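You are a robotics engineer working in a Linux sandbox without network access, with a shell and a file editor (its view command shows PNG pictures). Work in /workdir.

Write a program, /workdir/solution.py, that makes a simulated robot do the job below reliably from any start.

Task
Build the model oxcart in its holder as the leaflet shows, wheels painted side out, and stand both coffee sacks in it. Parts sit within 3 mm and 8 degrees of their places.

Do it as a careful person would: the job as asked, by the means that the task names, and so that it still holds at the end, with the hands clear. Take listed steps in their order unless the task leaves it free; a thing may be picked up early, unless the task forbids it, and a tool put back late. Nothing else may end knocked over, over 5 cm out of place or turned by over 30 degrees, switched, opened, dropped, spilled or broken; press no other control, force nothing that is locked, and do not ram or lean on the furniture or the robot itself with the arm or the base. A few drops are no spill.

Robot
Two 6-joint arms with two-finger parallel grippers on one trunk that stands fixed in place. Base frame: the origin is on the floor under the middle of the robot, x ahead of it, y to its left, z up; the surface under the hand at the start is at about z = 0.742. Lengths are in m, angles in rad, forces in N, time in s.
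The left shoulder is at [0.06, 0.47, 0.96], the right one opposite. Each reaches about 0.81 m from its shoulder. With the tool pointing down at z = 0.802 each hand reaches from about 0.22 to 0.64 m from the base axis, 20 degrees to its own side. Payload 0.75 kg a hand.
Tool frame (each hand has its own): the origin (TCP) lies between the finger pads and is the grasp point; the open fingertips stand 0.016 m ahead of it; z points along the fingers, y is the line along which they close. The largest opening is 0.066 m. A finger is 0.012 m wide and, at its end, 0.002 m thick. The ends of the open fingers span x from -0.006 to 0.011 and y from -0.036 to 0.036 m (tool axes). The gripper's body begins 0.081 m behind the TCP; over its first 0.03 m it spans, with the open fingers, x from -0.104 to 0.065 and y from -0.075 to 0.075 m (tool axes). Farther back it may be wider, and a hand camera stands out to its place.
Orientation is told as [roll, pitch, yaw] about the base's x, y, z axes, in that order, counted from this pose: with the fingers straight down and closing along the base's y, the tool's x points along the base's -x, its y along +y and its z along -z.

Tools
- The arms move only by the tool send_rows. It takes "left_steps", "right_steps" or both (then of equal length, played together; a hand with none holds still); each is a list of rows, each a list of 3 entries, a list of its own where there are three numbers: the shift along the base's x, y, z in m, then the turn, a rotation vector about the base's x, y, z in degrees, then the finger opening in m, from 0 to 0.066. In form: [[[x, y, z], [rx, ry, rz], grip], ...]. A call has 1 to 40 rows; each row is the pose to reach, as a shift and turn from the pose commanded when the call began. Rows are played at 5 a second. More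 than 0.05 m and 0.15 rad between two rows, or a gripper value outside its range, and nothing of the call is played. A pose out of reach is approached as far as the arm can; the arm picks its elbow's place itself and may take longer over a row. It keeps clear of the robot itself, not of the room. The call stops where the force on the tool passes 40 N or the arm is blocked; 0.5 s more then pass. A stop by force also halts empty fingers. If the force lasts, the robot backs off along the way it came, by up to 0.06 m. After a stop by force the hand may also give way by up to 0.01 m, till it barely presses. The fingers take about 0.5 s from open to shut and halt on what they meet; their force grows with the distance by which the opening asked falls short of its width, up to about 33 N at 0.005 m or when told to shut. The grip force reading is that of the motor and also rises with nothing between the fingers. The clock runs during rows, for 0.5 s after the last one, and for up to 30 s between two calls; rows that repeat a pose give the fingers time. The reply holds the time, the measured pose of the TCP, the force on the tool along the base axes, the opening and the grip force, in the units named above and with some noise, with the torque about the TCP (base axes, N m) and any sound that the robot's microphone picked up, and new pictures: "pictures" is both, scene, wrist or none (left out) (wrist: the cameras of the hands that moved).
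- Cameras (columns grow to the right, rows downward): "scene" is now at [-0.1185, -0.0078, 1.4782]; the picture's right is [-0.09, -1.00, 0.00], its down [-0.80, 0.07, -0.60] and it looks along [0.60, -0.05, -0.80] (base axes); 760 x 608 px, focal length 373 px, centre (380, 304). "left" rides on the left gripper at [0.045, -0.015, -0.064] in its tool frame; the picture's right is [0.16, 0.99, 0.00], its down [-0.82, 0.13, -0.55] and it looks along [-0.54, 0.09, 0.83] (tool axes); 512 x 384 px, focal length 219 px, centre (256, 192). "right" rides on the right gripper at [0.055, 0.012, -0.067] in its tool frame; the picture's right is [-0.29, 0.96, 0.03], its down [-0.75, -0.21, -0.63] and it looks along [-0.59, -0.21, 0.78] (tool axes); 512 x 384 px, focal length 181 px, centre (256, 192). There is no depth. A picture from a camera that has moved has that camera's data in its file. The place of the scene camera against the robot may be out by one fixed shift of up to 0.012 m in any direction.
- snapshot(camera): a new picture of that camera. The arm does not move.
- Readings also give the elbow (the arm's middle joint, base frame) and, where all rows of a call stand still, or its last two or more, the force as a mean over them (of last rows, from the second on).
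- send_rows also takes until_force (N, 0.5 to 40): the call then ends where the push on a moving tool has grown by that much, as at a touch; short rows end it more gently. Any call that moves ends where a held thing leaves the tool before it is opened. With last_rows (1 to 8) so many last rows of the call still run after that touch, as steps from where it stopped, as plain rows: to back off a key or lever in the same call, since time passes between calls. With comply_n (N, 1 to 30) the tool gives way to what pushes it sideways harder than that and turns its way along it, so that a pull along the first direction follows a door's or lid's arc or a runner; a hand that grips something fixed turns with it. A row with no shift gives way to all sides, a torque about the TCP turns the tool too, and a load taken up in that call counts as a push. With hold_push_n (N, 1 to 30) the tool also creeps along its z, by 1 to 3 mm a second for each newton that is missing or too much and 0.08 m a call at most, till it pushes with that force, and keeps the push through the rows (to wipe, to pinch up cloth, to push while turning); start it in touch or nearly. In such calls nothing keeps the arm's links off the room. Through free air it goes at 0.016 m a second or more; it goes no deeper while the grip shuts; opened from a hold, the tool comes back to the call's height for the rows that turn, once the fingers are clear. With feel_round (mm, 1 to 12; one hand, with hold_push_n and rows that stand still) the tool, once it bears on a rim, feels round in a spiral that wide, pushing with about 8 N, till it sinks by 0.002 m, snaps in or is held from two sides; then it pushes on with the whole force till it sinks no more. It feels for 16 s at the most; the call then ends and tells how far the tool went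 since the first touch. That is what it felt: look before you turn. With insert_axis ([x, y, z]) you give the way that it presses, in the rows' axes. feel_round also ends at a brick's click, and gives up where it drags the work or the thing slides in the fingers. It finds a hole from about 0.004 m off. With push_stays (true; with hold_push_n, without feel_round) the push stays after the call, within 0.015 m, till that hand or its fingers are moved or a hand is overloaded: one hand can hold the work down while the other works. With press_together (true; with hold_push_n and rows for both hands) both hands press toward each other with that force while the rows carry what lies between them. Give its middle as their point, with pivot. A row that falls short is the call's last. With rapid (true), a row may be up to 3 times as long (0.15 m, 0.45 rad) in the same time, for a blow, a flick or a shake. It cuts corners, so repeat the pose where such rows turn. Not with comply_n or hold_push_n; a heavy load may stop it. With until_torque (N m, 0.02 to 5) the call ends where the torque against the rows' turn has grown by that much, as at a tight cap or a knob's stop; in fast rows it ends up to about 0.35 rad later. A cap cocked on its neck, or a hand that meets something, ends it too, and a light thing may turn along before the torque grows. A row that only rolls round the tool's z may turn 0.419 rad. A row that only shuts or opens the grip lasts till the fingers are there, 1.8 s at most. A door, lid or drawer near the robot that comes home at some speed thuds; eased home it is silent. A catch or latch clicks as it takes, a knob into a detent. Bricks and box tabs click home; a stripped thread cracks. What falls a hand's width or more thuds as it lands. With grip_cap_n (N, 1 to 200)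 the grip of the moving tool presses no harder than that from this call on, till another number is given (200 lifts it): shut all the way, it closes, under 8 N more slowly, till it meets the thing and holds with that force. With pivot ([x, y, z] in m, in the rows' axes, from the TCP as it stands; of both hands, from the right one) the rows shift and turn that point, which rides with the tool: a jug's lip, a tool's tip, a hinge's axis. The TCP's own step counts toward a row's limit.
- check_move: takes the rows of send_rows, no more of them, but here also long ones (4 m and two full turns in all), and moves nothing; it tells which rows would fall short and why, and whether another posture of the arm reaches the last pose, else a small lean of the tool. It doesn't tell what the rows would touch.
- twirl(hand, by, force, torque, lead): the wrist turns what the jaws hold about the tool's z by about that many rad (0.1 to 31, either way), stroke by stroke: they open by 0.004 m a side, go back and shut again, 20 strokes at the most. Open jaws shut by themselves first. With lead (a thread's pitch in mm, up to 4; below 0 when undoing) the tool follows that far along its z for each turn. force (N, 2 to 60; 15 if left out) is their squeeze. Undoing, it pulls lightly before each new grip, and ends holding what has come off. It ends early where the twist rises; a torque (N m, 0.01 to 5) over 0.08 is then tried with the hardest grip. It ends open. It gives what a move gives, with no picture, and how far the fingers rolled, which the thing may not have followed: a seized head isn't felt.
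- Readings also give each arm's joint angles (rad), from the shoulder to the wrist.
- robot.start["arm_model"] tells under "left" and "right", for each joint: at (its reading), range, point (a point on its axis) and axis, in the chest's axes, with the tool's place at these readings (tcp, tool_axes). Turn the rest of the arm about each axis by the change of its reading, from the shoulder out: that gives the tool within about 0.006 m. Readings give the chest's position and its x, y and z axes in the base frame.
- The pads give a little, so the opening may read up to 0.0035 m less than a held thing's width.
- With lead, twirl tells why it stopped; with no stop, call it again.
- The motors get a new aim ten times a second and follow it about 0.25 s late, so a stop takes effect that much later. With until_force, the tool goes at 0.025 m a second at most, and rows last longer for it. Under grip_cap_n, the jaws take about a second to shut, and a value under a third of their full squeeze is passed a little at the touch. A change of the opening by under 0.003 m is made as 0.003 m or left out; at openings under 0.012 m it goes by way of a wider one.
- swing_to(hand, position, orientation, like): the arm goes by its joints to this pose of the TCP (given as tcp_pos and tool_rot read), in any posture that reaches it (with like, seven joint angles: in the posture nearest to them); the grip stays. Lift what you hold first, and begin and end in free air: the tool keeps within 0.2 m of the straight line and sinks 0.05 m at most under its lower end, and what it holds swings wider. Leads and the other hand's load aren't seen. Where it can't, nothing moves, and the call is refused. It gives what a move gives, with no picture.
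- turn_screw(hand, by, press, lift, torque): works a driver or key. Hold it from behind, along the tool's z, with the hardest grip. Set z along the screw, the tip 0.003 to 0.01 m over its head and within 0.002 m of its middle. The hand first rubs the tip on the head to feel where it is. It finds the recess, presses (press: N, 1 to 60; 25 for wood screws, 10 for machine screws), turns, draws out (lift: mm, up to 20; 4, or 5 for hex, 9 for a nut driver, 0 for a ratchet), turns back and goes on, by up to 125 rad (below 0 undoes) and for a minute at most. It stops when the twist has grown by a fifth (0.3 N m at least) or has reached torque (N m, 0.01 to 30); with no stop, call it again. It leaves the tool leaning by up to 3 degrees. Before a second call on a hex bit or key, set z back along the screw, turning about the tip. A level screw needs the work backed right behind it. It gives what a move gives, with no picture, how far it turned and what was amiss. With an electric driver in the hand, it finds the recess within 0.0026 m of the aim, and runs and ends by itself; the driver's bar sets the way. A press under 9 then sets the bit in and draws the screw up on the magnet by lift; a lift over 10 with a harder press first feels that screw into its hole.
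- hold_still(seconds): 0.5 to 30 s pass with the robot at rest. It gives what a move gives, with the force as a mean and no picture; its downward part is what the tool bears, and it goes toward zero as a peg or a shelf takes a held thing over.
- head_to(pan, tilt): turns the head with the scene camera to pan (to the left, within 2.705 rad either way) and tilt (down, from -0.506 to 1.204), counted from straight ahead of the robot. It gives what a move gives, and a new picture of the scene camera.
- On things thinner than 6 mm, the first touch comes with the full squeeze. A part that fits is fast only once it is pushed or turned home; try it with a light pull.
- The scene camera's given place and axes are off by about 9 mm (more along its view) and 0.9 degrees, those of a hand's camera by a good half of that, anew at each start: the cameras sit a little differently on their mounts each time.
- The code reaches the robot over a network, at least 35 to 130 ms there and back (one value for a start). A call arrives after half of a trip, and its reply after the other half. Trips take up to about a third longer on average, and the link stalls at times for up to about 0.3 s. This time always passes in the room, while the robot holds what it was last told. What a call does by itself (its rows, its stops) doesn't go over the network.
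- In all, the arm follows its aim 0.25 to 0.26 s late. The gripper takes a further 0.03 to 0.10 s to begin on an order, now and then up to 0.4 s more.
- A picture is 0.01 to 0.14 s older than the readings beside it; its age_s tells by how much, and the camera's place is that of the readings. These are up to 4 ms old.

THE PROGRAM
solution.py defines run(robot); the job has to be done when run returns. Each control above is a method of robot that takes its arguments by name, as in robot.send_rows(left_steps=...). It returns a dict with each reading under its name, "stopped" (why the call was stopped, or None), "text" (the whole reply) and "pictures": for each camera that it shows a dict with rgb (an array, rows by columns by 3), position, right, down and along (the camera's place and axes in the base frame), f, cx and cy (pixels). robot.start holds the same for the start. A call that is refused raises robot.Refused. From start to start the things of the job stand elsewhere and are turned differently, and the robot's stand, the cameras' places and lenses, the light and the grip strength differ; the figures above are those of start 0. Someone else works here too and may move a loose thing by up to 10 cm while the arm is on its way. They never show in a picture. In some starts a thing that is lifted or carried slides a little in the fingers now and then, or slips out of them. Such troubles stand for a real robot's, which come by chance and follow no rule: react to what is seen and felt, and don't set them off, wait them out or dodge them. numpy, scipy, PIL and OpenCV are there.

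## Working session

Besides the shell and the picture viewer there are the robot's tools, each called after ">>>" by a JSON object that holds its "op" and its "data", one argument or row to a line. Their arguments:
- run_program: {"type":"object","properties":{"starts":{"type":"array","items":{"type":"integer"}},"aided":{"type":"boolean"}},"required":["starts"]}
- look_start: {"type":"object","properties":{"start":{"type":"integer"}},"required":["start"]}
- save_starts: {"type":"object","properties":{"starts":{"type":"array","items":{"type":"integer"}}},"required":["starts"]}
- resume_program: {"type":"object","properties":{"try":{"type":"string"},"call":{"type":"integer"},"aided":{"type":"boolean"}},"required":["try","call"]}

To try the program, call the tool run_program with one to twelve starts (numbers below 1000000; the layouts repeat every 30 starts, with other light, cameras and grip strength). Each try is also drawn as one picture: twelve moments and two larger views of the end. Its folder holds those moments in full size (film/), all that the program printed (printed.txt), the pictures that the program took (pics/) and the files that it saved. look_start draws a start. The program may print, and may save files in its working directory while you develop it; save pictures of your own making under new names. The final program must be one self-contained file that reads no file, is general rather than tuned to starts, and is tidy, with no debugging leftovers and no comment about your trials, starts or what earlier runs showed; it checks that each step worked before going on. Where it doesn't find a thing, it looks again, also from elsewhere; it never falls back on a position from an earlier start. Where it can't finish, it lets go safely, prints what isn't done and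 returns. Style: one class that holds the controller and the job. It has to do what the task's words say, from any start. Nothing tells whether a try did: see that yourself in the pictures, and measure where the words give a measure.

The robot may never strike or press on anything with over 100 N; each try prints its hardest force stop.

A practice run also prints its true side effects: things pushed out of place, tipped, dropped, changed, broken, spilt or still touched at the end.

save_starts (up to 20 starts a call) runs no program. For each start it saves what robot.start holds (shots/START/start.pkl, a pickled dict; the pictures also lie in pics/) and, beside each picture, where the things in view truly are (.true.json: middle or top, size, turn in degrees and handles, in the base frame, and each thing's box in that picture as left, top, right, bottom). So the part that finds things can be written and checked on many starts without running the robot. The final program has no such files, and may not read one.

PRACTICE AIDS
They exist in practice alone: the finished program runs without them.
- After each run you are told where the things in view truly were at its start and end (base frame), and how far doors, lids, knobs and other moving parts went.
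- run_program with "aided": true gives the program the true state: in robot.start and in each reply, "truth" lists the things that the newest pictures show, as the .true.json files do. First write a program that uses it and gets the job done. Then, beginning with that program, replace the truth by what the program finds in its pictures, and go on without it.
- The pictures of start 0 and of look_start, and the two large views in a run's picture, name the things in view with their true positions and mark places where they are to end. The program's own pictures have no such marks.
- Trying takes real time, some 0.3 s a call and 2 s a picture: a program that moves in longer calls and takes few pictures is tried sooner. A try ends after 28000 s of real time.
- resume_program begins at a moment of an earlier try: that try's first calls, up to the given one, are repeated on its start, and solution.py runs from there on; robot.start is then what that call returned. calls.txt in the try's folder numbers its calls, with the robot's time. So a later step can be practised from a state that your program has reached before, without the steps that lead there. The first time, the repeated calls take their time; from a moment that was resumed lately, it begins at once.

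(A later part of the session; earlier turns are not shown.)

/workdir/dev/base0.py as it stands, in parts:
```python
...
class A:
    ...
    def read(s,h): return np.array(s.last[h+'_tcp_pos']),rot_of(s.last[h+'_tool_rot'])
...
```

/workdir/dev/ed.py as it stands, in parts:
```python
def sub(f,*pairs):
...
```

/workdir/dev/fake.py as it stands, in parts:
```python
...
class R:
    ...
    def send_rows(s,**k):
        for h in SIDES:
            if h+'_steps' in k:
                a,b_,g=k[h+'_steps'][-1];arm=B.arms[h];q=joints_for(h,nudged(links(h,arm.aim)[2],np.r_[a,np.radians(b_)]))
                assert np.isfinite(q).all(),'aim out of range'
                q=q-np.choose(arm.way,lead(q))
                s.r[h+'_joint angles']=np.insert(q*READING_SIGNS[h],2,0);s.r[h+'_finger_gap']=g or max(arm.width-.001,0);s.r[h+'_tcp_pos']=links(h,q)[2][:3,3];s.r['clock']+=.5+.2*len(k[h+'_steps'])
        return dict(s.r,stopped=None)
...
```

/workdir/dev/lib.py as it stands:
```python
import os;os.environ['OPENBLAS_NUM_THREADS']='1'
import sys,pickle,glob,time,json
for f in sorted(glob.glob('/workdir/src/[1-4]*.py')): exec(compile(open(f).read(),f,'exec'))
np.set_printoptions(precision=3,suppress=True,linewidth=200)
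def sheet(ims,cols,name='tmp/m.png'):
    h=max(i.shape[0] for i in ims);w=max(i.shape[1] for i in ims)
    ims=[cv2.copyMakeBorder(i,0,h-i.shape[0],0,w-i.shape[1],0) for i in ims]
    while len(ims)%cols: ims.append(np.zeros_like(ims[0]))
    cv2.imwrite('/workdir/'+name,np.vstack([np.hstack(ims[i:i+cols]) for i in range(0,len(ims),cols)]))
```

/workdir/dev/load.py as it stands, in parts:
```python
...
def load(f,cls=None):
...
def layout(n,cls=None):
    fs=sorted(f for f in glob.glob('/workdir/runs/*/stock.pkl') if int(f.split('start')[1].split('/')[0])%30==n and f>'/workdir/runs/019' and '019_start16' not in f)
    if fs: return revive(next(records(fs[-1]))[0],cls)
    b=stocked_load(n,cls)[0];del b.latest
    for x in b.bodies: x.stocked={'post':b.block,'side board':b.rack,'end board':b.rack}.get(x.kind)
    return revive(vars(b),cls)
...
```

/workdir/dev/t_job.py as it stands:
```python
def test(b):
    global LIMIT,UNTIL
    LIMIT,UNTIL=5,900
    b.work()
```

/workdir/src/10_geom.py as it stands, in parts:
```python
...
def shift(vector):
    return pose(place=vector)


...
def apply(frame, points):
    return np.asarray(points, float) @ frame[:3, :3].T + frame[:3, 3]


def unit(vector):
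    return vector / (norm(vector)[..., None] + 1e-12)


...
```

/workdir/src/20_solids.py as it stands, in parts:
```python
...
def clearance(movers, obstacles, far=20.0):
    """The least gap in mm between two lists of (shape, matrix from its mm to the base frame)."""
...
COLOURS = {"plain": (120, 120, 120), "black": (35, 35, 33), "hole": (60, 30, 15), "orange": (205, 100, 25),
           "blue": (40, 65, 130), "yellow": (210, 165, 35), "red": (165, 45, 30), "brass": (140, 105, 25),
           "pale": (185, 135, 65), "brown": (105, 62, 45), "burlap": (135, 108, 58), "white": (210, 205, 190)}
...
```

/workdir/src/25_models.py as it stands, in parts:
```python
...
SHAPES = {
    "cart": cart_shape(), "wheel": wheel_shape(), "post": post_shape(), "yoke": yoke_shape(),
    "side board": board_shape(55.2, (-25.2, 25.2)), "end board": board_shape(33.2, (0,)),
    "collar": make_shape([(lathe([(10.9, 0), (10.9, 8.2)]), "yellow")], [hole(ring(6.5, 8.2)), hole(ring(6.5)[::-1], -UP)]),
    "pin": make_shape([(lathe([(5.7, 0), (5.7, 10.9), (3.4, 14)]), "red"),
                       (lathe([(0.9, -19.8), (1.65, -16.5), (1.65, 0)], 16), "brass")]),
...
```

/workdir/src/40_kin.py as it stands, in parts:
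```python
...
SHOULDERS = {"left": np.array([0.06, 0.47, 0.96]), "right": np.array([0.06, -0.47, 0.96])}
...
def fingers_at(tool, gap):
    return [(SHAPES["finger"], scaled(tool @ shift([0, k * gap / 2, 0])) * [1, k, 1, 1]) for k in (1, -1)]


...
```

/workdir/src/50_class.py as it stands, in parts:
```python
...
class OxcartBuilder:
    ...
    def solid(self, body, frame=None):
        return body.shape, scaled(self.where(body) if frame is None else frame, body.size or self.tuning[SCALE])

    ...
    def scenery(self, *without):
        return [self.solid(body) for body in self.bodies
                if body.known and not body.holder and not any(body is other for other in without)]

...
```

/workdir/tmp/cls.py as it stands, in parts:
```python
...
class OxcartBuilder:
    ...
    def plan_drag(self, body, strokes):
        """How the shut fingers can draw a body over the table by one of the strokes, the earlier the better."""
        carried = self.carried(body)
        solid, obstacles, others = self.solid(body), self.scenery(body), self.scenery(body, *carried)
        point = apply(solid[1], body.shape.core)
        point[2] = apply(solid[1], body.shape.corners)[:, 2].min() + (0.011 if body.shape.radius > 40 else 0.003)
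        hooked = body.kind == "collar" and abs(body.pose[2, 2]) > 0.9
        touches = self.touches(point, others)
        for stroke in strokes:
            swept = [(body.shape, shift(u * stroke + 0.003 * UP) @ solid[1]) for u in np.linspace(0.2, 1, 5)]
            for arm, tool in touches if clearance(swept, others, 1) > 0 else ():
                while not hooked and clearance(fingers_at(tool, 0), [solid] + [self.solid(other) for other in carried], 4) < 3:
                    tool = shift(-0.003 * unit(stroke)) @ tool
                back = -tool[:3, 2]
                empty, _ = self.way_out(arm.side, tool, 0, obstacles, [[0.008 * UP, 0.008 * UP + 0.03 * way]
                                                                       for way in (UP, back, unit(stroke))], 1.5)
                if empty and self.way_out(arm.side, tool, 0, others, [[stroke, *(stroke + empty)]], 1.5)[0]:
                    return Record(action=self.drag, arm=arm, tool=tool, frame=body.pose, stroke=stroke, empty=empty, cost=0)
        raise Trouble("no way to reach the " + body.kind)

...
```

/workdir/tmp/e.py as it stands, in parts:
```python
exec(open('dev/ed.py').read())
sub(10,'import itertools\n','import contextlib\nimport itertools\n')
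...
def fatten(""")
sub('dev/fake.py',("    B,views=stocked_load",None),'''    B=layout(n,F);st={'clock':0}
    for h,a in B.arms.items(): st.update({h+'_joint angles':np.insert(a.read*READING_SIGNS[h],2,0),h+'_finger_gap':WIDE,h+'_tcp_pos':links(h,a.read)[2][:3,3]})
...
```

```bash
cd /workdir && cat src/10_geom.py src/20_solids.py src/25_models.py src/40_kin.py
```

```text
"""Builds the model oxcart with two soft arms, guided by model-based vision."""
import contextlib
import itertools
from types import SimpleNamespace as Record

import cv2
import numpy as np
from scipy.spatial import ConvexHull

MM = 0.001
DEG = np.pi / 180
UP = np.array([0.0, 0.0, 1.0])


# ---------------------------------------------------------------- poses

def dot(a, b):
    return np.einsum("...i,...i->...", a, b)


def norm(vector):
    return np.sqrt(dot(vector, vector))


def grey(colours):
    return (colours[..., :1] + colours[..., 1:2] + colours[..., 2:]) / 3


def turn(vector):
    return cv2.Rodrigues(np.array(vector, float))[0]


def turn_vector(rotation):
    r = rotation
    skew = 0.5 * np.array([r[2, 1] - r[1, 2], r[0, 2] - r[2, 0], r[1, 0] - r[0, 1]])
    sine, cosine = norm(skew), 0.5 * (r[0, 0] + r[1, 1] + r[2, 2] - 1)
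    if sine < 1e-6:
        return skew if cosine > 0 else cv2.Rodrigues(r[:3, :3].copy())[0].ravel()
    return skew * np.arctan2(sine, cosine) / sine


def rx(angle):
    return turn([angle, 0, 0])


def ry(angle):
    return turn([0, angle, 0])


def rz(angle):
    return turn([0, 0, angle])


def pose(rotation=None, place=(0, 0, 0)):
    result = np.eye(4)
    if rotation is not None:
        result[:3, :3] = rotation
    result[:3, 3] = place
    return result


def shift(vector):
    return pose(place=vector)


def inverse(frame):
    back = frame[:3, :3].T
    return pose(back, -back @ frame[:3, 3])


def nudged(frame, twist):
    """The frame shifted by twist[:3] and turned about its own origin by twist[3:]."""
    return pose(turn(twist[3:]) @ frame[:3, :3], frame[:3, 3] + twist[:3])


def twist_between(start, end):
    return np.r_[end[:3, 3] - start[:3, 3], turn_vector(end[:3, :3] @ start[:3, :3].T)]


def apply(frame, points):
    return np.asarray(points, float) @ frame[:3, :3].T + frame[:3, 3]


def unit(vector):
    return vector / (norm(vector)[..., None] + 1e-12)


def wrap(angle, period=2 * np.pi):
    return (angle + period / 2) % period - period / 2


def bearing(vector):
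    return np.arctan2(vector[1], vector[0])


def angle_between(a, b):
    return np.arccos(np.clip(unit(a) @ unit(b), -1, 1))


def aim(heading, lean, roll=0.0):
    """Tool axes with the fingers leaning from straight down toward a heading."""
    return rz(heading) @ ry(np.pi - lean) @ rz(roll)


# ---------------------------------------------------------------- shapes (in mm)

def ring(radius, z=0.0, count=24, x=0.0, y=0.0):
    a = (np.arange(count) + 0.5) * 2 * np.pi / count
    return np.c_[x + radius * np.cos(a), y + radius * np.sin(a), np.full(count, z)]


def box(xs, ys, zs):
    spans = [(-s, s) if np.isscalar(s) else s for s in (xs, ys, zs)]
    return np.array(list(itertools.product(*spans)), float)


def lathe(profile, count=24):
    return np.vstack([ring(radius, z, count) for radius, z in profile])


def slab(outline, half):
    return np.array([(x, y, z) for x, z in outline for y in (-half, half)], float)


def hull(points):
    """The bounding planes of a convex solid, and its edges with their two face normals."""
    mesh = ConvexHull(points)
    planes, edges = mesh.equations, []
    for face, neighbours in enumerate(mesh.neighbors):
        for corner, other in enumerate(neighbours):
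            if other > face and planes[face, :3] @ planes[other, :3] < 0.99999:
                a, b = points[np.delete(mesh.simplices[face], corner)]
                edges.append((a, b, planes[face, :3], planes[other, :3]))
    return np.unique(planes.round(5), axis=0), edges


def make_shape(solids, marks=(), spacing=1.0):
    """A model made of painted convex solids and of outlines drawn on their faces.

    A mark is (outline, face normal, paint inside, paint around), counter-clockwise about the normal.
    """
    hulls = [hull(points) for points, _ in solids]
    rows = []

    def sample(a, b, first, second, outward, kind, paint, owner, around="plain"):
        length = norm(b - a)
        count = max(1, round(length / spacing))
        shared = np.r_[(b - a) / length, first, second, outward, length / count, kind, PAINTS.index(paint), owner,
                       PAINTS.index(around)]
        rows.append(np.c_[a + np.outer((np.arange(count) + 0.5) / count, b - a), np.tile(shared, (count, 1))])

    for owner, ((_, paint), (_, edges)) in enumerate(zip(solids, hulls)):
        for a, b, first, second in edges:
            kind = CREASE if first @ second < 0.6 and paint != "black" else SMOOTH
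            sample(a, b, first, second, unit(first + second), kind, paint, owner)
    for outline, normal, paint, around in marks:
        for a, b in zip(outline, np.roll(outline, -1, axis=0)):
            sample(a, b, normal, normal, unit(np.cross(b - a, normal)), MARK, paint, -1, around)
    rows = np.vstack(rows)
    planes = np.vstack([h[0] for h in hulls])
    firsts = np.cumsum([0] + [len(h[0]) for h in hulls[:-1]])
    outside = np.maximum.reduceat(rows[:, :3] @ planes[:, :3].T + planes[:, 3], firsts, axis=1)
    owner = rows[:, 18].astype(int)
    outside[np.arange(len(rows)), owner] = 1
    rows = rows[(outside.min(axis=1) > 0.05) | (owner < 0)]
    corners = np.vstack([points for points, _ in solids])
    middle = (corners.min(axis=0) + corners.max(axis=0)) / 2
    probes = np.vstack([corners, rows[:, :3]])
    probes = probes[np.unique((probes / (2 + spacing)).round(), axis=0, return_index=True)[1]]
    return Record(solids=solids, planes=planes, firsts=firsts, middle=middle, corners=corners,
                  half=corners.max(axis=0) - middle, probes=probes, core=solids[0][0].mean(axis=0),
                  radius=norm(corners - middle).max(), at=rows[:, :3], along=rows[:, 3:6],
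                  first=rows[:, 6:9], second=rows[:, 9:12], outward=rows[:, 12:15], length=rows[:, 15],
                  kind=rows[:, 16].astype(int), paint=rows[:, 17].astype(int), around=rows[:, 19].astype(int),
                  rank=np.arange(len(rows)) * 0.6180339887 % 1)


def distance_to(shape, points):
    """A lower bound of the points' distance from the shape, negative inside."""
    reach = points @ shape.planes[:, :3].T + shape.planes[:, 3]
    return np.maximum.reduceat(reach, shape.firsts, axis=1).min(axis=1)


def clearance(movers, obstacles, far=20.0):
    """The least gap in mm between two lists of (shape, matrix from its mm to the base frame)."""
    middles = np.array([apply(matrix, shape.middle) for shape, matrix in movers])
    radii = np.array([1.1 * shape.radius for shape, _ in movers])
    for other, other_matrix in obstacles:
        back = np.linalg.inv(other_matrix)
        apart = norm(np.maximum(np.abs(apply(back, middles) - other.middle) - other.half, 0)) - radii
        for index in np.flatnonzero(apart < far):
            shape, relative = movers[index][0], back @ movers[index][1]
            for solid, points in ((other, apply(relative, shape.probes)),
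                                  (shape, apply(np.linalg.inv(relative), other.probes))):
                points = points[(np.abs(points - solid.middle) < solid.half + max(far, 0)).all(axis=1)]
                if len(points):
                    far = min(far, distance_to(solid, points).min())
    return far


def cast(shape, starts, ends, swell=0.0):
    """How far along each line it first meets the shape, from 0 to 1; 1 where it doesn't."""
    starts, rays = np.broadcast_arrays(np.float32(starts), np.float32(ends - starts))
    nearest = np.clip(dot(shape.middle - starts, rays) / dot(rays, rays), 0, 1)
    passing = np.flatnonzero(norm(starts + rays * nearest[:, None] - shape.middle) < shape.radius + swell)
    result, planes = np.ones(len(rays)), np.float32(shape.planes.T)
    for first in range(0, len(passing), 2000):
        near = passing[first:first + 2000]
        slope = rays[near] @ planes[:3] + 1e-9
        crossing = (swell - starts[near] @ planes[:3] - planes[3]) / slope
        enter = np.maximum.reduceat(np.where(slope < 0, crossing, 0), shape.firsts, axis=1)
        leave = np.minimum.reduceat(np.where(slope > 0, crossing, 1), shape.firsts, axis=1)
        result[near] = np.where(enter < leave, enter, 1).min(axis=1)
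    return result


def free_way(solids, starts, ends):
    """The same for lines in the base frame and a list of solids."""
    backs = [(shape, np.linalg.inv(matrix)) for shape, matrix in solids]
    return np.min([cast(shape, apply(back, starts), apply(back, ends)) for shape, back in backs], axis=0)


SMOOTH, CREASE, MARK = range(3)
COLOURS = {"plain": (120, 120, 120), "black": (35, 35, 33), "hole": (60, 30, 15), "orange": (205, 100, 25),
           "blue": (40, 65, 130), "yellow": (210, 165, 35), "red": (165, 45, 30), "brass": (140, 105, 25),
           "pale": (185, 135, 65), "brown": (105, 62, 45), "burlap": (135, 108, 58), "white": (210, 205, 190)}
PAINTS, PALETTE = list(COLOURS), np.array(list(COLOURS.values()), np.float32)


def hole(outline, normal=UP):
    return outline, normal, "hole", "plain"


def cart_shape():
    axle = lathe([(4.3, -AXLE_TIP), (5.6, 3 - AXLE_TIP), (5.6, AXLE_TIP - 3), (4.3, AXLE_TIP)])
    solids = [(box(72, 50, (-13.7, 0)), "orange"), (box((-200.2, -50), 7, (-25.7, POLE_TOP)), "orange"),
              (box(10.9, SHOULDER_Y, (-34.5, -13.7)), "orange"), (axle @ rx(QUARTER) + [0, 0, AXLE_Z], "pale"),
              (box((-174.6, 64.4), 39.4, (-BED_HEIGHT, -77.8)), "brown"),
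              (box((11.6, 49.8), 29.7, (-77.8, -13.7)), "brown"), (box((-49.8, -11.6), 29.7, (-77.8, -13.7)), "brown"),
              (box((-165, -145.6), 11.6, (-77.8, -25.7)), "brown")]
    marks = [hole(ring(6.36, 0, 4, x, y)) for x, y in SOCKETS] + [hole(ring(2.4, POLE_TOP, 12, POLE_HOLE))]
    for y in (-AXLE_HOLE, AXLE_HOLE):
        rim = ring(2.1, AXLE_Z, 12, 0, y)
        marks.append(hole(rim + np.outer(np.sqrt(5.6 ** 2 - rim[:, 0] ** 2), UP)))
    marks += [(ring(3.8, -77.5, 12, x, y), UP, "white", "brown") for x in (-69.9, -160.4) for y in (-27.9, 27.9)]
    return make_shape(solids, marks)


def wheel_shape():
    star = np.array([rz(k * np.pi / 16) @ [20 if k % 2 else 28, 0, 7.7] for k in range(32)])
    kite = np.array([(52, 0, 7.7), (37.5, 5.9, 7.7), (28, 0, 7.7), (37.5, -5.9, 7.7)])
    return make_shape([(lathe([(12.9, 7.7), (12.9, 23.1)]), "blue"), (lathe([(55.7, 0), (55.7, 7.7)], 48), "black")],
                      [hole(ring(6.5, 23.1)), hole(ring(6.5)[::-1], -UP), (star, UP, "white", "blue")]
                      + [(kite @ rz(k * np.pi / 8), UP, "yellow", "brown") for k in range(16)])


def post_shape():
    rails = [np.vstack([box((a, 7.9), (b, c), (0, 50)), box((a + 1.1, 6.8), (b + 1.1, c - 1.1), (0, 51.2))])
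             for a, b, c in ((3, -7.9, -2.85), (2.85, 2.85, 7.9))]
    return make_shape([(points, "blue") for points in (box((-7.9, 4.1), (-7.9, 4.1), (0, 55.2)), rails[0][:, [1, 0, 2]], *rails)]
                      + [(np.vstack([box(4.2, 4.2, (-10.3, 0)), box(3.3, 3.3, (-11.8, 0))]), "pale"),
                         (lathe([(2.6, 55.2), (4.3, 57.7), (5.05, 61.1), (1.9, 64.7)], 16) - [1.9, 1.9, 0], "yellow")])


def board_shape(half, rosettes):
    arch = [(half * u, 56.3 - 11.3 * u * u) for u in np.linspace(-1, 1, 9)]
    return make_shape([(slab([(-half, 0), (half, 0)] + arch, 2.4), "orange")],
                      [(ring(8.2, 2.4, 16, x, 22.8) @ face.T, face[:, 2], "blue", "orange")
                       for x in rosettes for face in (rx(QUARTER), rz(np.pi) @ rx(QUARTER))])


def yoke_shape():
    wing = ([(9.4, 0), (17.7, 0), (22.9, 7), (22.9, 19.6), (13.2, 15.6), (8.3, 6.9), (8.3, 3)],
            [(22.9, 7), (35.2, 10), (35.2, 21.6), (22.9, 19.6)], [(35.2, 10), (47.1, 7), (50.4, 17.9), (35.2, 21.6)],
            [(47.1, 7), (52.4, 0), (61.8, 0), (66.2, 12), (62, 21.6), (50.4, 17.9)])
    return make_shape([(box(13.2, 7.9, (6.9, 15.6)), "red")]
                      + [(slab(outline, 7.7) * [k, 1, 1], "red") for outline in wing for k in (-1, 1)],
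                      [hole(ring(2.4, 15.6, 12))])


QUARTER = np.pi / 2
BED_HEIGHT, AXLE_Z, AXLE_TIP, AXLE_HOLE, SHOULDER_Y, POLE_TOP, POLE_HOLE = 84.1, -25.5, 104.1, 94.6, 53.6, -14.0, -182.3
SOCKETS = [(-60.1, -38.05), (60.1, -38.05), (60.1, 38.05), (-60.1, 38.05)]
SEATS = {"block": [("post", (x, 0, 25.6)) for x in (-75, -25, 25, 75)],
         "rack": [(kind, (0, y, 8.3)) for kind, y in zip(("side board", "end board") * 2, (-60, -20, 20, 60))]}
WEDGE = np.array([(8.4, 0, 17), (-1.3, 0, 16.6), (8.4, 1.7, 17), (-1.3, 1.7, 16.6),
                  (19, 4.7, -35.6), (19, 24.6, -35.6), (-24.5, 6.2, -47.8), (-24.5, 26, -47.8)])
SHAPES = {
    "cart": cart_shape(), "wheel": wheel_shape(), "post": post_shape(), "yoke": yoke_shape(),
    "side board": board_shape(55.2, (-25.2, 25.2)), "end board": board_shape(33.2, (0,)),
    "collar": make_shape([(lathe([(10.9, 0), (10.9, 8.2)]), "yellow")], [hole(ring(6.5, 8.2)), hole(ring(6.5)[::-1], -UP)]),
    "pin": make_shape([(lathe([(5.7, 0), (5.7, 10.9), (3.4, 14)]), "red"),
                       (lathe([(0.9, -19.8), (1.65, -16.5), (1.65, 0)], 16), "brass")]),
    "sack": make_shape([(lathe([(17, 0), (21.7, 7.5), (21.6, 41), (15.6, 51.3), (7.3, 61)]), "burlap"),
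                        (lathe([(7.3, 61), (10.8, 68.3)]), "burlap")]),
    "block": make_shape([(box(100, (-85, 25), (0, 25.6)), "plain")], [hole(ring(2.5, 25.6, 12, x, -60)) for x in (-50, 0, 50)]),
    "rack": make_shape([(box(45, 85, (0, 18.9)), "plain")]),
    "leaflet": make_shape([(slab([(0, 3), (0, 0), (150, 260), (149, 261)], 210), "white")], spacing=3),
    "base plate": make_shape([(box((-100, 176), 620, (790, 838)), "black")], spacing=15),
    "finger tip": make_shape([(WEDGE, "black")]),
    "finger": make_shape([(WEDGE, "black"), (slab([(18, -34), (27, -42), (27, -52), (20, -75), (-18, -75), (-26, -48)], 12)
                                             + [0, 17, 0], "black")], spacing=2),
    "palm": make_shape([(box(18, 76, (-99, -76)), "black"), (box((0, 66), 20, (-86, -81)), "black"),
                        (box(30, 30, (-225, -97)), "black"),
                        (slab([(-105, -95), (-116, -128), (-70, -150), (0, -150), (0, -128)], 21), "black")], spacing=5),
    "forearm": make_shape([(lathe([(42, -35), (36, 320)], 8), "black")], spacing=10),
    "upper arm": make_shape([(slab([(-50, -220), (50, -220), (95, 335), (-30, 335)], 60), "black")], spacing=20),
}
ROUGH = {"wheel": make_shape(SHAPES["wheel"].solids),
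         "post": make_shape([(box(7.9, 7.9, (0, 55)), "blue"), (lathe([(3, 55), (5, 61.4), (1.9, 64.7)], 16), "yellow")])}

# ---------------------------------------------------------------- the arms

SIDES = ("left", "right")
OTHER = {"left": "right", "right": "left"}
SHOULDERS = {"left": np.array([0.06, 0.47, 0.96]), "right": np.array([0.06, -0.47, 0.96])}
READING_SIGNS = {"left": np.array([-1, 1, 1, -1, 1, -1]), "right": np.ones(6)}
UPPER_ARM, FOREARM, HAND = np.array([0.05955, 0, 0.3]), 0.3, 0.19974
LOWEST, HIGHEST = np.array([-2.0, -1.3, 0.3, -2.7, 0.2, -3.0]), np.array([2.0, 1.2, 2.9, 2.7, 2.15, 3.0])
WIDE, FINGER_TIPS, FINGER_ENDS = 0.066, np.array([0.0035, 0, 0.012]), np.array([0.0035, 0, 0.0168])


def links(side, joints):
    """The frames of the upper arm, the forearm and the tool."""
    upper = pose(rz(joints[0]) @ ry(joints[1]), SHOULDERS[side])
    fore = upper @ pose(ry(joints[2]), UPPER_ARM)
    wrist = rz(joints[3]) @ ry(joints[4]) @ rz(joints[5])
    return upper, fore, fore @ pose(wrist, FOREARM * UP + HAND * wrist[:, 2])


def joints_for(side, tools, strict=True):
    """Joint angles for any array of tool poses; out of reach they are not numbers if strict, else at their ends."""
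    wrist = tools[..., :3, 3] - HAND * tools[..., :3, 2] - SHOULDERS[side]
    upper, crook = norm(UPPER_ARM), np.arctan2(UPPER_ARM[0], UPPER_ARM[2])
    bend = np.arccos(np.clip(((wrist * wrist).sum(axis=-1) - upper ** 2 - FOREARM ** 2) / (2 * upper * FOREARM), -1, 1))
    waist = np.arctan2(wrist[..., 1], wrist[..., 0])
    lift = (np.arctan2(norm(wrist[..., :2]), wrist[..., 2])
            - np.arctan2(FOREARM * np.sin(bend), upper + FOREARM * np.cos(bend)))
    cw, sw, cp, sp = (f(a)[..., None] for a in (waist, lift + bend) for f in (np.cos, np.sin))
    outward, y = cw * tools[..., 0, :3] + sw * tools[..., 1, :3], cw * tools[..., 1, :3] - sw * tools[..., 0, :3]
    x, z = cp * outward - sp * tools[..., 2, :3], sp * outward + cp * tools[..., 2, :3]
    joints = np.stack([waist, lift - crook, bend + crook, np.arctan2(y[..., 2], x[..., 2]),
                       np.arccos(np.clip(z[..., 2], -1, 1)), np.arctan2(z[..., 1], -z[..., 0])], axis=-1)
    if not strict:
        joints[..., 1] -= np.maximum(LOWEST[2] - joints[..., 2], 0) / 2
        return np.clip(joints, LOWEST, HIGHEST)
    return np.where(((joints > LOWEST) & (joints < HIGHEST)).all(axis=-1, keepdims=True), joints, np.nan)


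def strain(joints):
    """A cost that grows toward the ends of the joints' ranges, infinite out of reach."""
    room = np.minimum(joints - LOWEST, HIGHEST - joints) / [0.3, 0.15, 0.7, 0.6, 0.35, 0.3]
    return np.nan_to_num((6 * np.maximum(1 - room, 0) ** 3 + 40 * np.maximum(0.25 - room, 0)).sum(axis=-1), nan=np.inf)


def lead(joints):
    """By how much the aims must lead the joints against weight and friction: turning back, turning on."""
    reach = UPPER_ARM @ [np.cos(joints[1]), 0, np.sin(joints[1])] + FOREARM * np.sin(joints[1] + joints[2])
    sag = np.array([0, 2 + 38 * reach, 8.5, 0, 2, 0])
    friction = np.array([2.5, 5 + sag[1] / 3, 6, 1.5, 1.5, 1.5])
    return np.array([-sag - friction, -sag + friction]) * 1e-3


def scaled(frame, scale=1.0):
    return frame * [scale * MM, scale * MM, scale * MM, 1]


def fingers_at(tool, gap):
    return [(SHAPES["finger"], scaled(tool @ shift([0, k * gap / 2, 0])) * [1, k, 1, 1]) for k in (1, -1)]


def arm_solids(side, joints, gap):
    upper, fore, tool = links(side, joints)
    return fingers_at(tool, gap) + [(SHAPES["palm"], scaled(tool)), (SHAPES["forearm"], scaled(fore)),
                                    (SHAPES["upper arm"], scaled(upper))]
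```

```bash
cd /workdir && pkill -f fake.py; cat dev/ed.py; python - <<'E'
exec(open('dev/ed.py').read())
sub('dev/fake.py',"np.r_[a,np.radians(b_)]))","np.r_[a,np.radians(b_)]),False)")
sub(70,"""                while not hooked and clearance(fingers_at(tool, 0), [solid] + [self.solid(other) for other in carried], 4) < 3:
                    tool = shift(-0.003 * unit(stroke)) @ tool
""","""                for _ in range(0 if hooked else 60):
                    if clearance(fingers_at(tool, 0), [self.solid(other) for other in [body] + carried], 4) >= 3:
                        break
                    tool = shift(-0.003 * unit(stroke)) @ tool
""")
sub('dev/t_job.py','5,900','10,5000')
E
(python dev/fake.py 5 6 7 8 9 10 11 12 13 14 28 29 > tmp/a.txt 2>&1 &) ; (python dev/fake.py 15 17 18 19 20 21 22 23 24 25 26 27 > tmp/b.txt 2>&1 &); sleep 570; cat tmp/a.txt tmp/b.txt
```

```text
def sub(f,*pairs):
    import glob
    f=glob.glob('/workdir/src/%s_*.py'%f)[0] if isinstance(f,int) else f
    s=open(f).read()
    for a,b in zip(pairs[::2],pairs[1::2]):
        if isinstance(a,tuple):
            i=s.index(a[0]);j=s.index(a[1],i+1) if a[1] else len(s);s=s[:i]+b+s[j:]
        else:
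            assert a in s,(f,a)
            s=s.replace(a,b)
    open(f,'w').write(s)
5 []: pi~ pi~ wh wh co co pi pi po po po po si si en en yo pi sa sa 501 1802 121
6 []: co~ co~ pi~ pi~ wh wh co co pi pi po po po po si si en en yo pi sa sa 571 1996 171
7 []: co~ co~ pi~ wh wh co co pi pi po po po po si si en en yo pi sa sa 582 2049 197
15 []: co~ pi~ pi~ wh (drag)wh co co pi pi po po po po si si en en yo pi sa sa 541 1888 158
17 []: wh wh co co pi pi po po po po si si en en yo pi sa sa 517 1820 97
18 []: co~ pi~ wh wh co co pi pi po po po po si si en en yo pi sa sa 501 1758 134
19 []: co~ (drag)pi~ wh wh co co pi pi po po po po si si en en yo pi sa sa 523 1836 131
```

```bash
cd /workdir && cat src/30_vision.py; sleep 560
```

```text
# ---------------------------------------------------------------- matching models to pictures

def chroma(colours):
    colours = np.asarray(colours, np.float32) + 6
    return colours / (3 * grey(colours))


def likeness(colours, paint):
    """How well colours (..., 3) agree with a paint, allowing for shade and sheen."""
    hue = chroma(paint) - 1 / 3
    depth = norm(hue)
    seen = chroma(colours) - 1 / 3
    along = dot(seen, hue) / (depth + 1e-6)
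    across = np.maximum(dot(seen, seen) - along ** 2, 0)
    return np.exp(-0.5 * (across / 0.06 ** 2 + (along - depth) ** 2 / (0.04 + 0.25 * depth) ** 2))


def project(view, points):
    """Pixels of points that are given in the camera's axes."""
    return points[..., :2] / np.maximum(points[..., 2:], 1e-4) * view.f + view.centre


def in_frame(view, pixels, border=4):
    height, width = view.rgb.shape[:2]
    return ((np.abs(pixels[..., 0] - width / 2) < width / 2 - border)
            & (np.abs(pixels[..., 1] - height / 2) < height / 2 - border))


def look_up(image, pixels):
    pixels = np.ascontiguousarray(pixels, np.float32)
    return cv2.remap(image, pixels, None, cv2.INTER_LINEAR, borderMode=cv2.BORDER_REPLICATE)


def visible_edges(view, shape, placed, screens, pitch=2.0, most=450, framed=True):
    """Samples of the shape's edges that show in the view; placed maps mm to camera axes.

    A screen is (shape, matrix from the camera's axes to its mm, margin in mm).
    """
    eye = np.linalg.inv(placed)[:3, 3]
    sight = unit(eye - shape.at)
    first, second = dot(sight, shape.first), dot(sight, shape.second)
    outline = first * second < 0
    index = np.flatnonzero(outline | ((shape.kind != SMOOTH) & (np.minimum(first, second) > 0.12)))
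    at, along = apply(placed, shape.at[index]), shape.along[index] @ placed[:3, :3].T
    pixel = project(view, at)
    span = norm(project(view, at + along) - pixel) * shape.length[index]
    span *= (at[:, 2] > 0.04) & (in_frame(view, pixel) | (not framed))
    index = index[shape.rank[index] * max(pitch, span.sum() / most) < span]
    lifted = shape.at[index] + 0.3 * unit(shape.first[index] + shape.second[index])
    keep = cast(shape, eye, lifted) == 1
    for other, back, swell in screens:
        keep[keep] = cast(other, back[:3, 3], apply(back @ placed, lifted[keep]), swell) == 1
    index = index[keep]
    at = apply(placed, shape.at[index])
    plane = np.cross(at, shape.along[index] @ placed[:3, :3].T)
    plane *= (np.sign((plane * (shape.outward[index] @ placed[:3, :3].T)).sum(axis=1))
              / norm(plane[:, :2]))[:, None]
    lever = (plane * view.f / at[:, 2:])[:, :, None] * np.c_[shape.at[index], np.ones(len(index))][:, None, :]
    return Record(index=index, pixel=project(view, at), normal=plane[:, :2], lever=lever.reshape(-1, 12),
                  paint=shape.paint[index], around=shape.around[index],
                  crease=(shape.kind[index] == CREASE) & ~outline[index])


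def find_steps(view, edges, reach):
    """Rates each place across each edge sample as the true edge, and keeps the best few."""
    offsets = np.arange(-reach - 2, reach + 2.1, 0.5)
    pixels = edges.pixel[:, None] + edges.normal[:, None] * offsets[:, None]
    sideways = edges.normal[:, None, ::-1] * [0.8, -0.8]
    colour = sum(look_up(view.rgb, pixels + k * sideways).astype(np.float32) for k in (-1, 0, 1)) / 3
    inner, outer = colour[:, 1:-7], colour[:, 7:-1]
    change = colour[:, 6:-2] - colour[:, 2:-6]
    change = change - 0.4 * grey(change)
    contrast = norm(change)
    floor = 3 + 0.04 * grey(inner + outer)[..., 0]
    paint = PALETTE[edges.paint][:, None]
    inside, outside = likeness(inner, paint), likeness(outer, paint)
    fits = np.where(edges.crease[:, None], 0.1 + 0.6 * np.sqrt(inside * outside),
                    0.1 + 0.5 * inside + 0.5 * np.clip(2 * (inside - outside), -0.1, 0.8))
    darker = np.clip(0.3 + 3 * np.log((outer.max(axis=2) + 8) / (inner.max(axis=2) + 8)), 0.03, 1)
    fits = np.where(np.isin(edges.paint, (PAINTS.index("hole"), PAINTS.index("black")))[:, None]
                    & ~edges.crease[:, None], darker, fits)
    fits = np.where(edges.paint[:, None] == PAINTS.index("burlap"), np.maximum(fits, darker * inside), fits)
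    fits[edges.paint == PAINTS.index("plain")] = 0.6
    expected = unit(PALETTE[edges.around] - PALETTE[edges.paint])[:, None]
    agreement = np.clip(dot(outer - inner, expected) / (norm(outer - inner) + 1), 0.3, 1) ** 3
    fits = np.where(edges.around[:, None] > 0, agreement, fits)
    rating = fits * contrast ** 2 / (contrast ** 2 + floor ** 2)
    before, here, after = contrast[:, :-2], contrast[:, 1:-1], contrast[:, 2:]
    rating = rating[:, 1:-1] * ((here >= before) & (here > after))
    place = offsets[5:-5] + 0.25 * np.clip((after - before) / (2 * here - before - after + 1e-6), -1, 1)
    best = np.argsort(-rating, axis=1)[:, :8]
    edges.place, edges.rating = np.take_along_axis(place, best, 1), np.take_along_axis(rating, best, 1)


def support(place, rating, moved, blur):
    """How well the found steps back each edge sample when it is moved by so many pixels."""
    return rating * np.exp(-0.5 * ((place - moved[:, None]) / blur) ** 2)


def settle_fit(slopes, place, rating, weight, origin, step, blurs):
    """Iterates soft matches and least squares under a unit prior about -origin."""
    for blur in blurs:
        moved = slopes @ step
        share = support(place, rating, moved, blur)
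        share /= share.sum(axis=1, keepdims=True) + 0.15
        trust = weight / max(blur * 0.6, 0.4) ** 2
        information = slopes.T @ (slopes * (trust * share.sum(axis=1))[:, None]) + np.eye(len(step))
        step = np.linalg.solve(information, slopes.T @ (trust * (share * place).sum(axis=1)) - origin)
    merit = weight @ np.log(1 + support(place, rating, slopes @ step, 0.8).max(axis=1) / 0.15)
    return merit - 0.25 * ((origin + step) ** 2).sum(), step, information


def likely_steps(slopes, place, rating, weight, rng, count=3000):
    """The best few of many draws from the prior, taken along the ways that move the picture most."""
    _, strength, ways = np.linalg.svd(slopes * np.sqrt(weight / weight.sum())[:, None], full_matrices=False)
    ways = ways[:max(1, min(4, (strength > 1.2).sum()))]
    blur = np.clip(strength[0] / 4, 1.5, 3)
    reach = int(np.abs(place).max()) + 6
    grid = np.arange(-reach, reach + 1, dtype=np.float32)
    misses = np.minimum(((np.float32(place.T)[..., None] - grid) / np.float32(blur)) ** 2, 30)
    table = (np.float32(rating.T)[..., None] * np.exp(-0.5 * misses)).max(axis=0)
    draws = rng.normal(size=(count, len(ways))) * 1.2
    moved = np.clip(np.rint(draws @ (ways @ slopes.T)).astype(int) + reach, 0, 2 * reach)
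    merit = table[np.arange(len(table)), moved] @ weight - 0.1 * (draws ** 2).sum(axis=1)
    steps = []
    for _ in range(6):
        best = merit.argmax()
        steps.append(draws[best] @ ways)
        merit[norm((draws - draws[best]) * strength[:len(ways)]) < 1.5 * blur] = -np.inf
    return steps


def fit_models(sights, place_all, mean, covariance, rounds=3):
    """Finds the unknowns that lay the models on the pictures.

    place_all(values) gives each sight's model-to-camera matrix. Returns the values and their
    covariance, and notes on each sight how much of it shows and how well it agrees.
    """
    spread, axes = np.linalg.eigh(covariance)
    root = axes * np.sqrt(np.maximum(spread, 1e-16))
    placed = place_all(mean)
    change = np.stack([(place_all(mean + 1e-5 * e) - placed)[:, :3].reshape(-1, 12) / 1e-5
                       for e in np.eye(len(mean))], axis=2) @ root
    state, information = np.zeros(len(mean)), np.eye(len(mean))
    rng = np.random.default_rng(0)
    for stage in range(rounds):
        shown = []
        for sight, matrix, slope in zip(sights, place_all(mean + root @ state), change):
            edges = visible_edges(sight.view, sight.shape, matrix, sight.screens)
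            sight.edges, sight.count, sight.score = edges, len(edges.index), 0.0
            if sight.count >= 6:
                edges.slopes = edges.lever @ slope
                doubt = np.percentile(norm(edges.slopes), 80)
                find_steps(sight.view, edges, int(np.clip(3 * doubt + 2, 4, (45, 8, 4)[min(stage, 2)])))
                edges.weight = np.full(sight.count, 1 / (2 + sight.count / 60))
                shown.append(sight)
        if not shown:
            return mean, covariance
        data = [np.concatenate([getattr(s.edges, name) for s in shown]) for name in ("slopes", "place", "rating", "weight")]
        starts = [np.zeros(len(mean))]
        if stage == 0 and np.percentile(norm(data[0]), 90) > 1.5:
            starts += likely_steps(*data, rng)
        blurs = ((3, 2.2, 1.6, 1.2, 0.9, 0.8), (1.6, 1.2, 0.9, 0.7), (0.8, 0.65, 0.6))[min(stage, 2)]
        _, step, information = max((settle_fit(*data, state, start, blurs) for start in starts), key=lambda r: r[0])
        state = state + step
        for sight in shown:
            edges = sight.edges
            edges.backing = support(edges.place, edges.rating, edges.slopes @ step, 0.9).max(axis=1)
            sight.score = np.average(np.minimum(edges.backing / 0.4, 1), weights=1 - 0.65 * edges.crease)
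    return mean + root @ state, root @ np.linalg.solve(information, root.T)


def darkness(sight):
    """How much darker the picture is just inside a sight's outline than just outside it."""
    if not sight.count:
        return 0.0
    colours = np.float32(look_up(sight.view.rgb, sight.edges.pixel[:, None] + sight.edges.normal[:, None] * [[-1.5], [1.5]]))
    return np.minimum(np.diff(grey(colours), axis=1), 60).mean()


def shrunk(view, step):
    """The view's colours and edge directions as bytes, with one cell to so many pixels."""
    if step not in view.cache:
        colours = cv2.GaussianBlur(view.rgb.astype(np.float32), (0, 0), 0.55 * step)[::step, ::step]
        across, down = (cv2.Sobel(colours - 0.4 * grey(colours), -1, *order) / 4
                        for order in ((1, 0), (0, 1)))
        xx, yy, xy = dot(across, across), dot(down, down), dot(across, down)
        floor = (4 + 0.08 * grey(colours)[..., 0]) ** 2 + 0.25 * cv2.dilate(xx + yy, np.ones((3, 3)))
        gain = 1.25 / (xx + yy + floor)
        directions = np.dstack([(xx - yy) * gain, 2 * xy * gain, np.ones_like(gain)])
        view.cache[step] = np.uint8(colours + 0.5), np.uint8(100 * directions + 128.5)
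    return view.cache[step]


def paint_map(view, step, paint):
    if (step, paint) not in view.cache:
        view.cache[step, paint] = np.uint8(255 * likeness(shrunk(view, step)[0], PALETTE[paint]))
    return view.cache[step, paint]


def slide_over(view, shape, placed, offsets, step):
    """How well the shape's edges match at each offset (camera axes): summed rating and share in sight."""
    edges = visible_edges(view, shape, placed, (), pitch=step, most=70, framed=False)
    colours, directions = shrunk(view, step)
    total, shown = np.zeros(len(offsets)), np.zeros(len(offsets))
    for paint in np.unique(edges.paint):
        nx, ny = np.float32(edges.normal[edges.paint == paint].T[..., None])
        points = apply(placed, shape.at[edges.index[edges.paint == paint]])
        x, y, z = np.float32(points.T)[:, :, None] + np.float32(offsets.T)[:, None]
        u, v = (x * view.f / z + view.centre[0]) / step, (y * view.f / z + view.centre[1]) / step
        seen = np.float32(cv2.remap(directions, u, v, cv2.INTER_LINEAR, borderValue=(128,) * 3)) / 100 - 1.28
        rating = np.maximum(seen[..., 0] * (2 * nx * nx - 1) + seen[..., 1] * (2 * nx * ny), -0.2)
        if PAINTS[paint] in ("plain", "hole", "black"):
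            rating *= 0.7
        else:
            inside, outside = (cv2.remap(paint_map(view, step, paint), u + k * nx, v + k * ny, cv2.INTER_LINEAR) / 255
                               for k in (-1.2, 1.8))
            contrast = inside - outside
            if PAINTS[paint] == "burlap":
                dim, lit = (grey(np.float32(cv2.remap(colours, u + k * nx, v + k * ny, cv2.INTER_LINEAR)))[..., 0]
                            for k in (-1.2, 1.8))
                contrast = 4 * np.log((lit + 8) / (dim + 8))
            rating *= 0.25 + 0.5 * inside + np.clip(contrast, -0.25, 0.5)
        total += rating.sum(axis=0) / len(edges.index)
        shown += seen[..., 2].sum(axis=0) / len(edges.index)
    return total, shown


def groove_signs(sight):
    """How striped each of a post's four faces looks, and how well it shows."""
    across, along = np.meshgrid(np.linspace(-5, 5, 11), np.linspace(6, 46, 12))
    signs = np.zeros((2, 4))
    for face in range(4):
        axes = rz(face * QUARTER)
        points = np.c_[np.full(across.size, 8.4), across.ravel(), along.ravel()] @ axes.T
        seen = apply(sight.placed, points)
        pixels = project(sight.view, seen)
        shown = in_frame(sight.view, pixels) & (dot(unit(seen), unit(sight.placed[:3, :3] @ axes[:, 0])) < -0.2)
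        for other, back, swell in sight.screens:
            shown &= cast(other, back[:3, 3], apply(back, seen), swell + 1) == 1
        pixels = pixels.reshape(*across.shape, 2)[shown.reshape(across.shape).all(axis=1)]
        if len(pixels) >= 4:
            profile = np.log(grey(np.float32(look_up(sight.view.rgb, pixels))).mean(axis=0).ravel() + 4)
            sideways = unit(pixels[-1, 5] - pixels[0, 5])[::-1] * [1, -1]
            weight = np.clip(abs((pixels[0, -1] - pixels[0, 0]) @ sideways) - 2.5, 0, 16) ** 2 * len(pixels) / 400
            signs[:, face] = weight * min(max(profile[:3].mean(), profile[-3:].mean()) - profile[3:8].min(), 0.4), weight
    return signs
```

```bash
cd /workdir && for i in $(seq 57); do pgrep -f dev/fake.py >/dev/null || break; sleep 10; done; cat tmp/a.txt tmp/b.txt
```

```text
5 []: pi~ pi~ wh wh co co pi pi po po po po si si en en yo pi sa sa 501 1802 121
6 []: co~ co~ pi~ pi~ wh wh co co pi pi po po po po si si en en yo pi sa sa 571 1996 171
7 []: co~ co~ pi~ wh wh co co pi pi po po po po si si en en yo pi sa sa 582 2049 197
15 []: co~ pi~ pi~ wh (drag)wh co co pi pi po po po po si si en en yo pi sa sa 541 1888 158
17 []: wh wh co co pi pi po po po po si si en en yo pi sa sa 517 1820 97
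18 []: co~ pi~ wh wh co co pi pi po po po po si si en en yo pi sa sa 501 1758 134
19 []: co~ (drag)pi~ wh wh co co pi pi po po po po si si en en yo pi sa sa 523 1836 131
20 []: (away)co~* (drag)co~ pi~ pi~ wh wh co co pi pi po po po po si si en en yo pi sa sa 531 1868 209
21 []: co~ pi~ wh wh co co pi pi po po po po si si en en yo pi sa sa 531 1813 168
22 []: (drag)(drag)co~ pi~ wh wh co co pi pi po po po po si si en en yo pi sa sa 527 1826 176
23 []: co~*** FAILED co~*** FAILED pi~ pi~ (drag)too many troubles36 111 102
24 []: co~ co~ pi~ pi~ wh wh co co pi pi po po po po si si en en yo pi sa sa 577 2030 222
25 []: (drag)co~ pi~ pi~ wh wh co co pi pi po po po po si si en en yo pi sa sa 534 1862 162
26 []: wh wh co co pi pi po po po po si si en*** FAILED en*** FAILED too many troubles305 998 76
```

```bash
cd /workdir && tail -2 tmp/b.txt; ps aux | grep fake.py | head -3 | cut -c1-150; for n in 8 20 23 26; do echo == $n; grep -v "offset\|  gap" tmp/fake/$n/log.txt | (if [ $n = 20 ]; then head -12; else tail -12; fi) | cut -c1-150; done
```

```text
25 []: (drag)co~ pi~ pi~ wh wh co co pi pi po po po po si si en en yo pi sa sa 534 1862 162
26 []: wh wh co co pi pi po po po po si si en*** FAILED en*** FAILED too many troubles305 998 76
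agent     7028  0.0  0.0   4320  2652 ?        S    00:33   0:00 grep fake.py
== 8
[108 369s] DRAG yoke dL49 [464.4, -25.4, 741.9] [25.0, 0.0, 0.0]
[115 394s] FAILED yoke
[115 394s] DRAG yoke dL-53 [489.4, -25.4, 741.9] [-25.0, 0.0, 0.0]
[122 417s] DRAG yoke dL48 [464.4, -25.4, 741.9] [25.0, 0.0, 0.0]
[129 441s] DRAG yoke dL-54!9 [489.4, -25.4, 741.9] [-25.0, 0.0, 0.0]
[136 465s] DRAG yoke dL47 [464.4, -25.4, 741.9] [25.0, 0.0, 0.0]
[143 493s] DRAG yoke dL-51 [489.4, -25.4, 741.9] [-25.0, 0.0, 0.0]
[150 517s] DRAG yoke dL50 [464.4, -25.4, 741.9] [25.0, 0.0, 0.0]
[157 540s] DRAG yoke dL-55 [489.4, -25.4, 741.9] [-25.0, 0.0, 0.0]
[164 565s] DRAG yoke dL48 [464.4, -25.4, 741.9] [25.0, 0.0, 0.0]
[171 588s] DRAG yoke dL-48!10 [489.4, -25.4, 741.9] [-25.0, 0.0, 0.0]
[178 612s] DRAG yoke dL49 [464.4, -25.4, 741.9] [25.0, 0.0, 0.0]
== 20
[2 9s] PLAN 2 collar aside pR-44>lR-44>pL22>fL-68 [586.5, -30.8, 734.4]
[8 23s] AWAY collar
[12 35s] TROUBLE no way to bring the collar
[12 35s] PLAN 2 collar aside pR35>lR-35>pL26!3>lL26>pL38>fL35 [393.3, -300.0, 741.9]
[18 50s] PLAN 2 collar aside lR-45!15>pL38>fL35 [393.3, -300.0, 776.8]
[23 64s] DONE collar
[23 64s] DRAG collar dR34 [476.7, -39.3, 734.2] [34.5, -28.9, 0.0]
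[30 87s] PLAN 2 collar aside pR11>lR11>pL22>fL-68 [511.2, -68.2, 734.2]
[36 100s] PLAN 2 collar aside lR11>pL22>fL-68 [511.2, -68.2, 769.2]
[41 111s] DONE collar
[41 111s] PLAN 4 pin aside pL15>lL0>pL11>fL-79 [215.5, 169.1, 740.7]
[48 129s] PLAN 4 pin aside lL15>pL11>fL-79 [215.5, 169.1, 775.7]
== 23
[2 9s] TROUBLE no way to reach the collar
[2 9s] TROUBLE no way to reach the collar
[2 9s] TROUBLE no way to reach the collar
[2 9s] FAILED collar
[2 9s] PLAN 4 pin aside pR44>lR44>pL33>fL-57 [330.8, 81.3, 748.2]
[8 24s] PLAN 4 pin aside lR44>pL33>fL-57 [338.9, 21.9, 758.1]
[14 41s] DONE pin
[14 41s] PLAN 4 pin aside pL44>lL44>pL11>fL-79 [466.2, 109.8, 755.4]
[21 61s] PLAN 4 pin aside lL44>pL11>fL-79 [459.1, 169.3, 765.4]
[27 77s] DONE pin
[27 77s] DRAG pin dR-46!14 [610.6, 0.5, 747.6] [-19.2, 16.1, 0.0]
[36 111s] TROUBLE no way to reach the pin
== 26
[280 914s] PLAN 11 side board  pR42>fR44 [627.7, -145.0, 754.1]
[287 932s] PLAN 11 side board  fR44 [627.7, -145.0, 789.1]
[305 998s] DONE side board
[305 998s] TROUBLE no way to bring the end board
[305 998s] TROUBLE no way to bring the end board
[305 998s] TROUBLE no way to bring the end board
[305 998s] FAILED end board
[305 998s] TROUBLE no way to bring the end board
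[305 998s] TROUBLE no way to bring the end board
[305 998s] TROUBLE no way to bring the end board
[305 998s] FAILED end board
[305 998s] TROUBLE no way to bring the end board
```

```bash
cd /workdir && pkill -f fake.py; tail -3 tmp/fake/27/log.txt | cut -c1-150; (python dev/fake.py 9 10 11 12 13 14 28 29 > tmp/a.txt 2>&1 &); cat >> dev/load.py <<'E'
def topview(b,k=0.9,extra=()):
    im=np.full((int(700*k),int(1000*k),3),255,np.uint8)
    P=lambda p:np.int32(np.c_[(0.5-p[:,1])*1e3*k,(0.8-p[:,0])*1e3*k])
    for sh,m in sorted(b.scenery(),key=lambda s:s[0] is SHAPES['cart']):
        for pts,paint in sh.solids:
            h=cv2.convexHull(P(apply(m,pts)));c=COLOURS[paint][::-1]
            cv2.polylines(im,[h],True,c,1) if sh.radius>85 else cv2.fillPoly(im,[h],c)
    for sh,m in extra:
        for pts,paint in sh.solids: cv2.polylines(im,[cv2.convexHull(P(apply(m,pts)))],True,(0,200,0),1)
    for s in SHOULDERS.values(): cv2.circle(im,tuple(P(s[None])[0]),int(600*k),(200,200,200),1)
    return im
E
cat > tmp/t.py <<'E'
exec(open('/workdir/dev/load.py').read())
ims=[topview(layout(n),.75) for n in (8,23,26,27)]
cv2.imwrite('tmp/m.png',np.vstack([np.hstack(ims[:2]),np.hstack(ims[2:])]))
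E
python tmp/t.py
```

```text
[523 1780s]   offset [-2.0, 0.0, 0.0]
[523 1780s]   offset [-2.0, 0.0, 0.0]
[531 1819s]   offset [-2.0, 0.0, 0.0]
```

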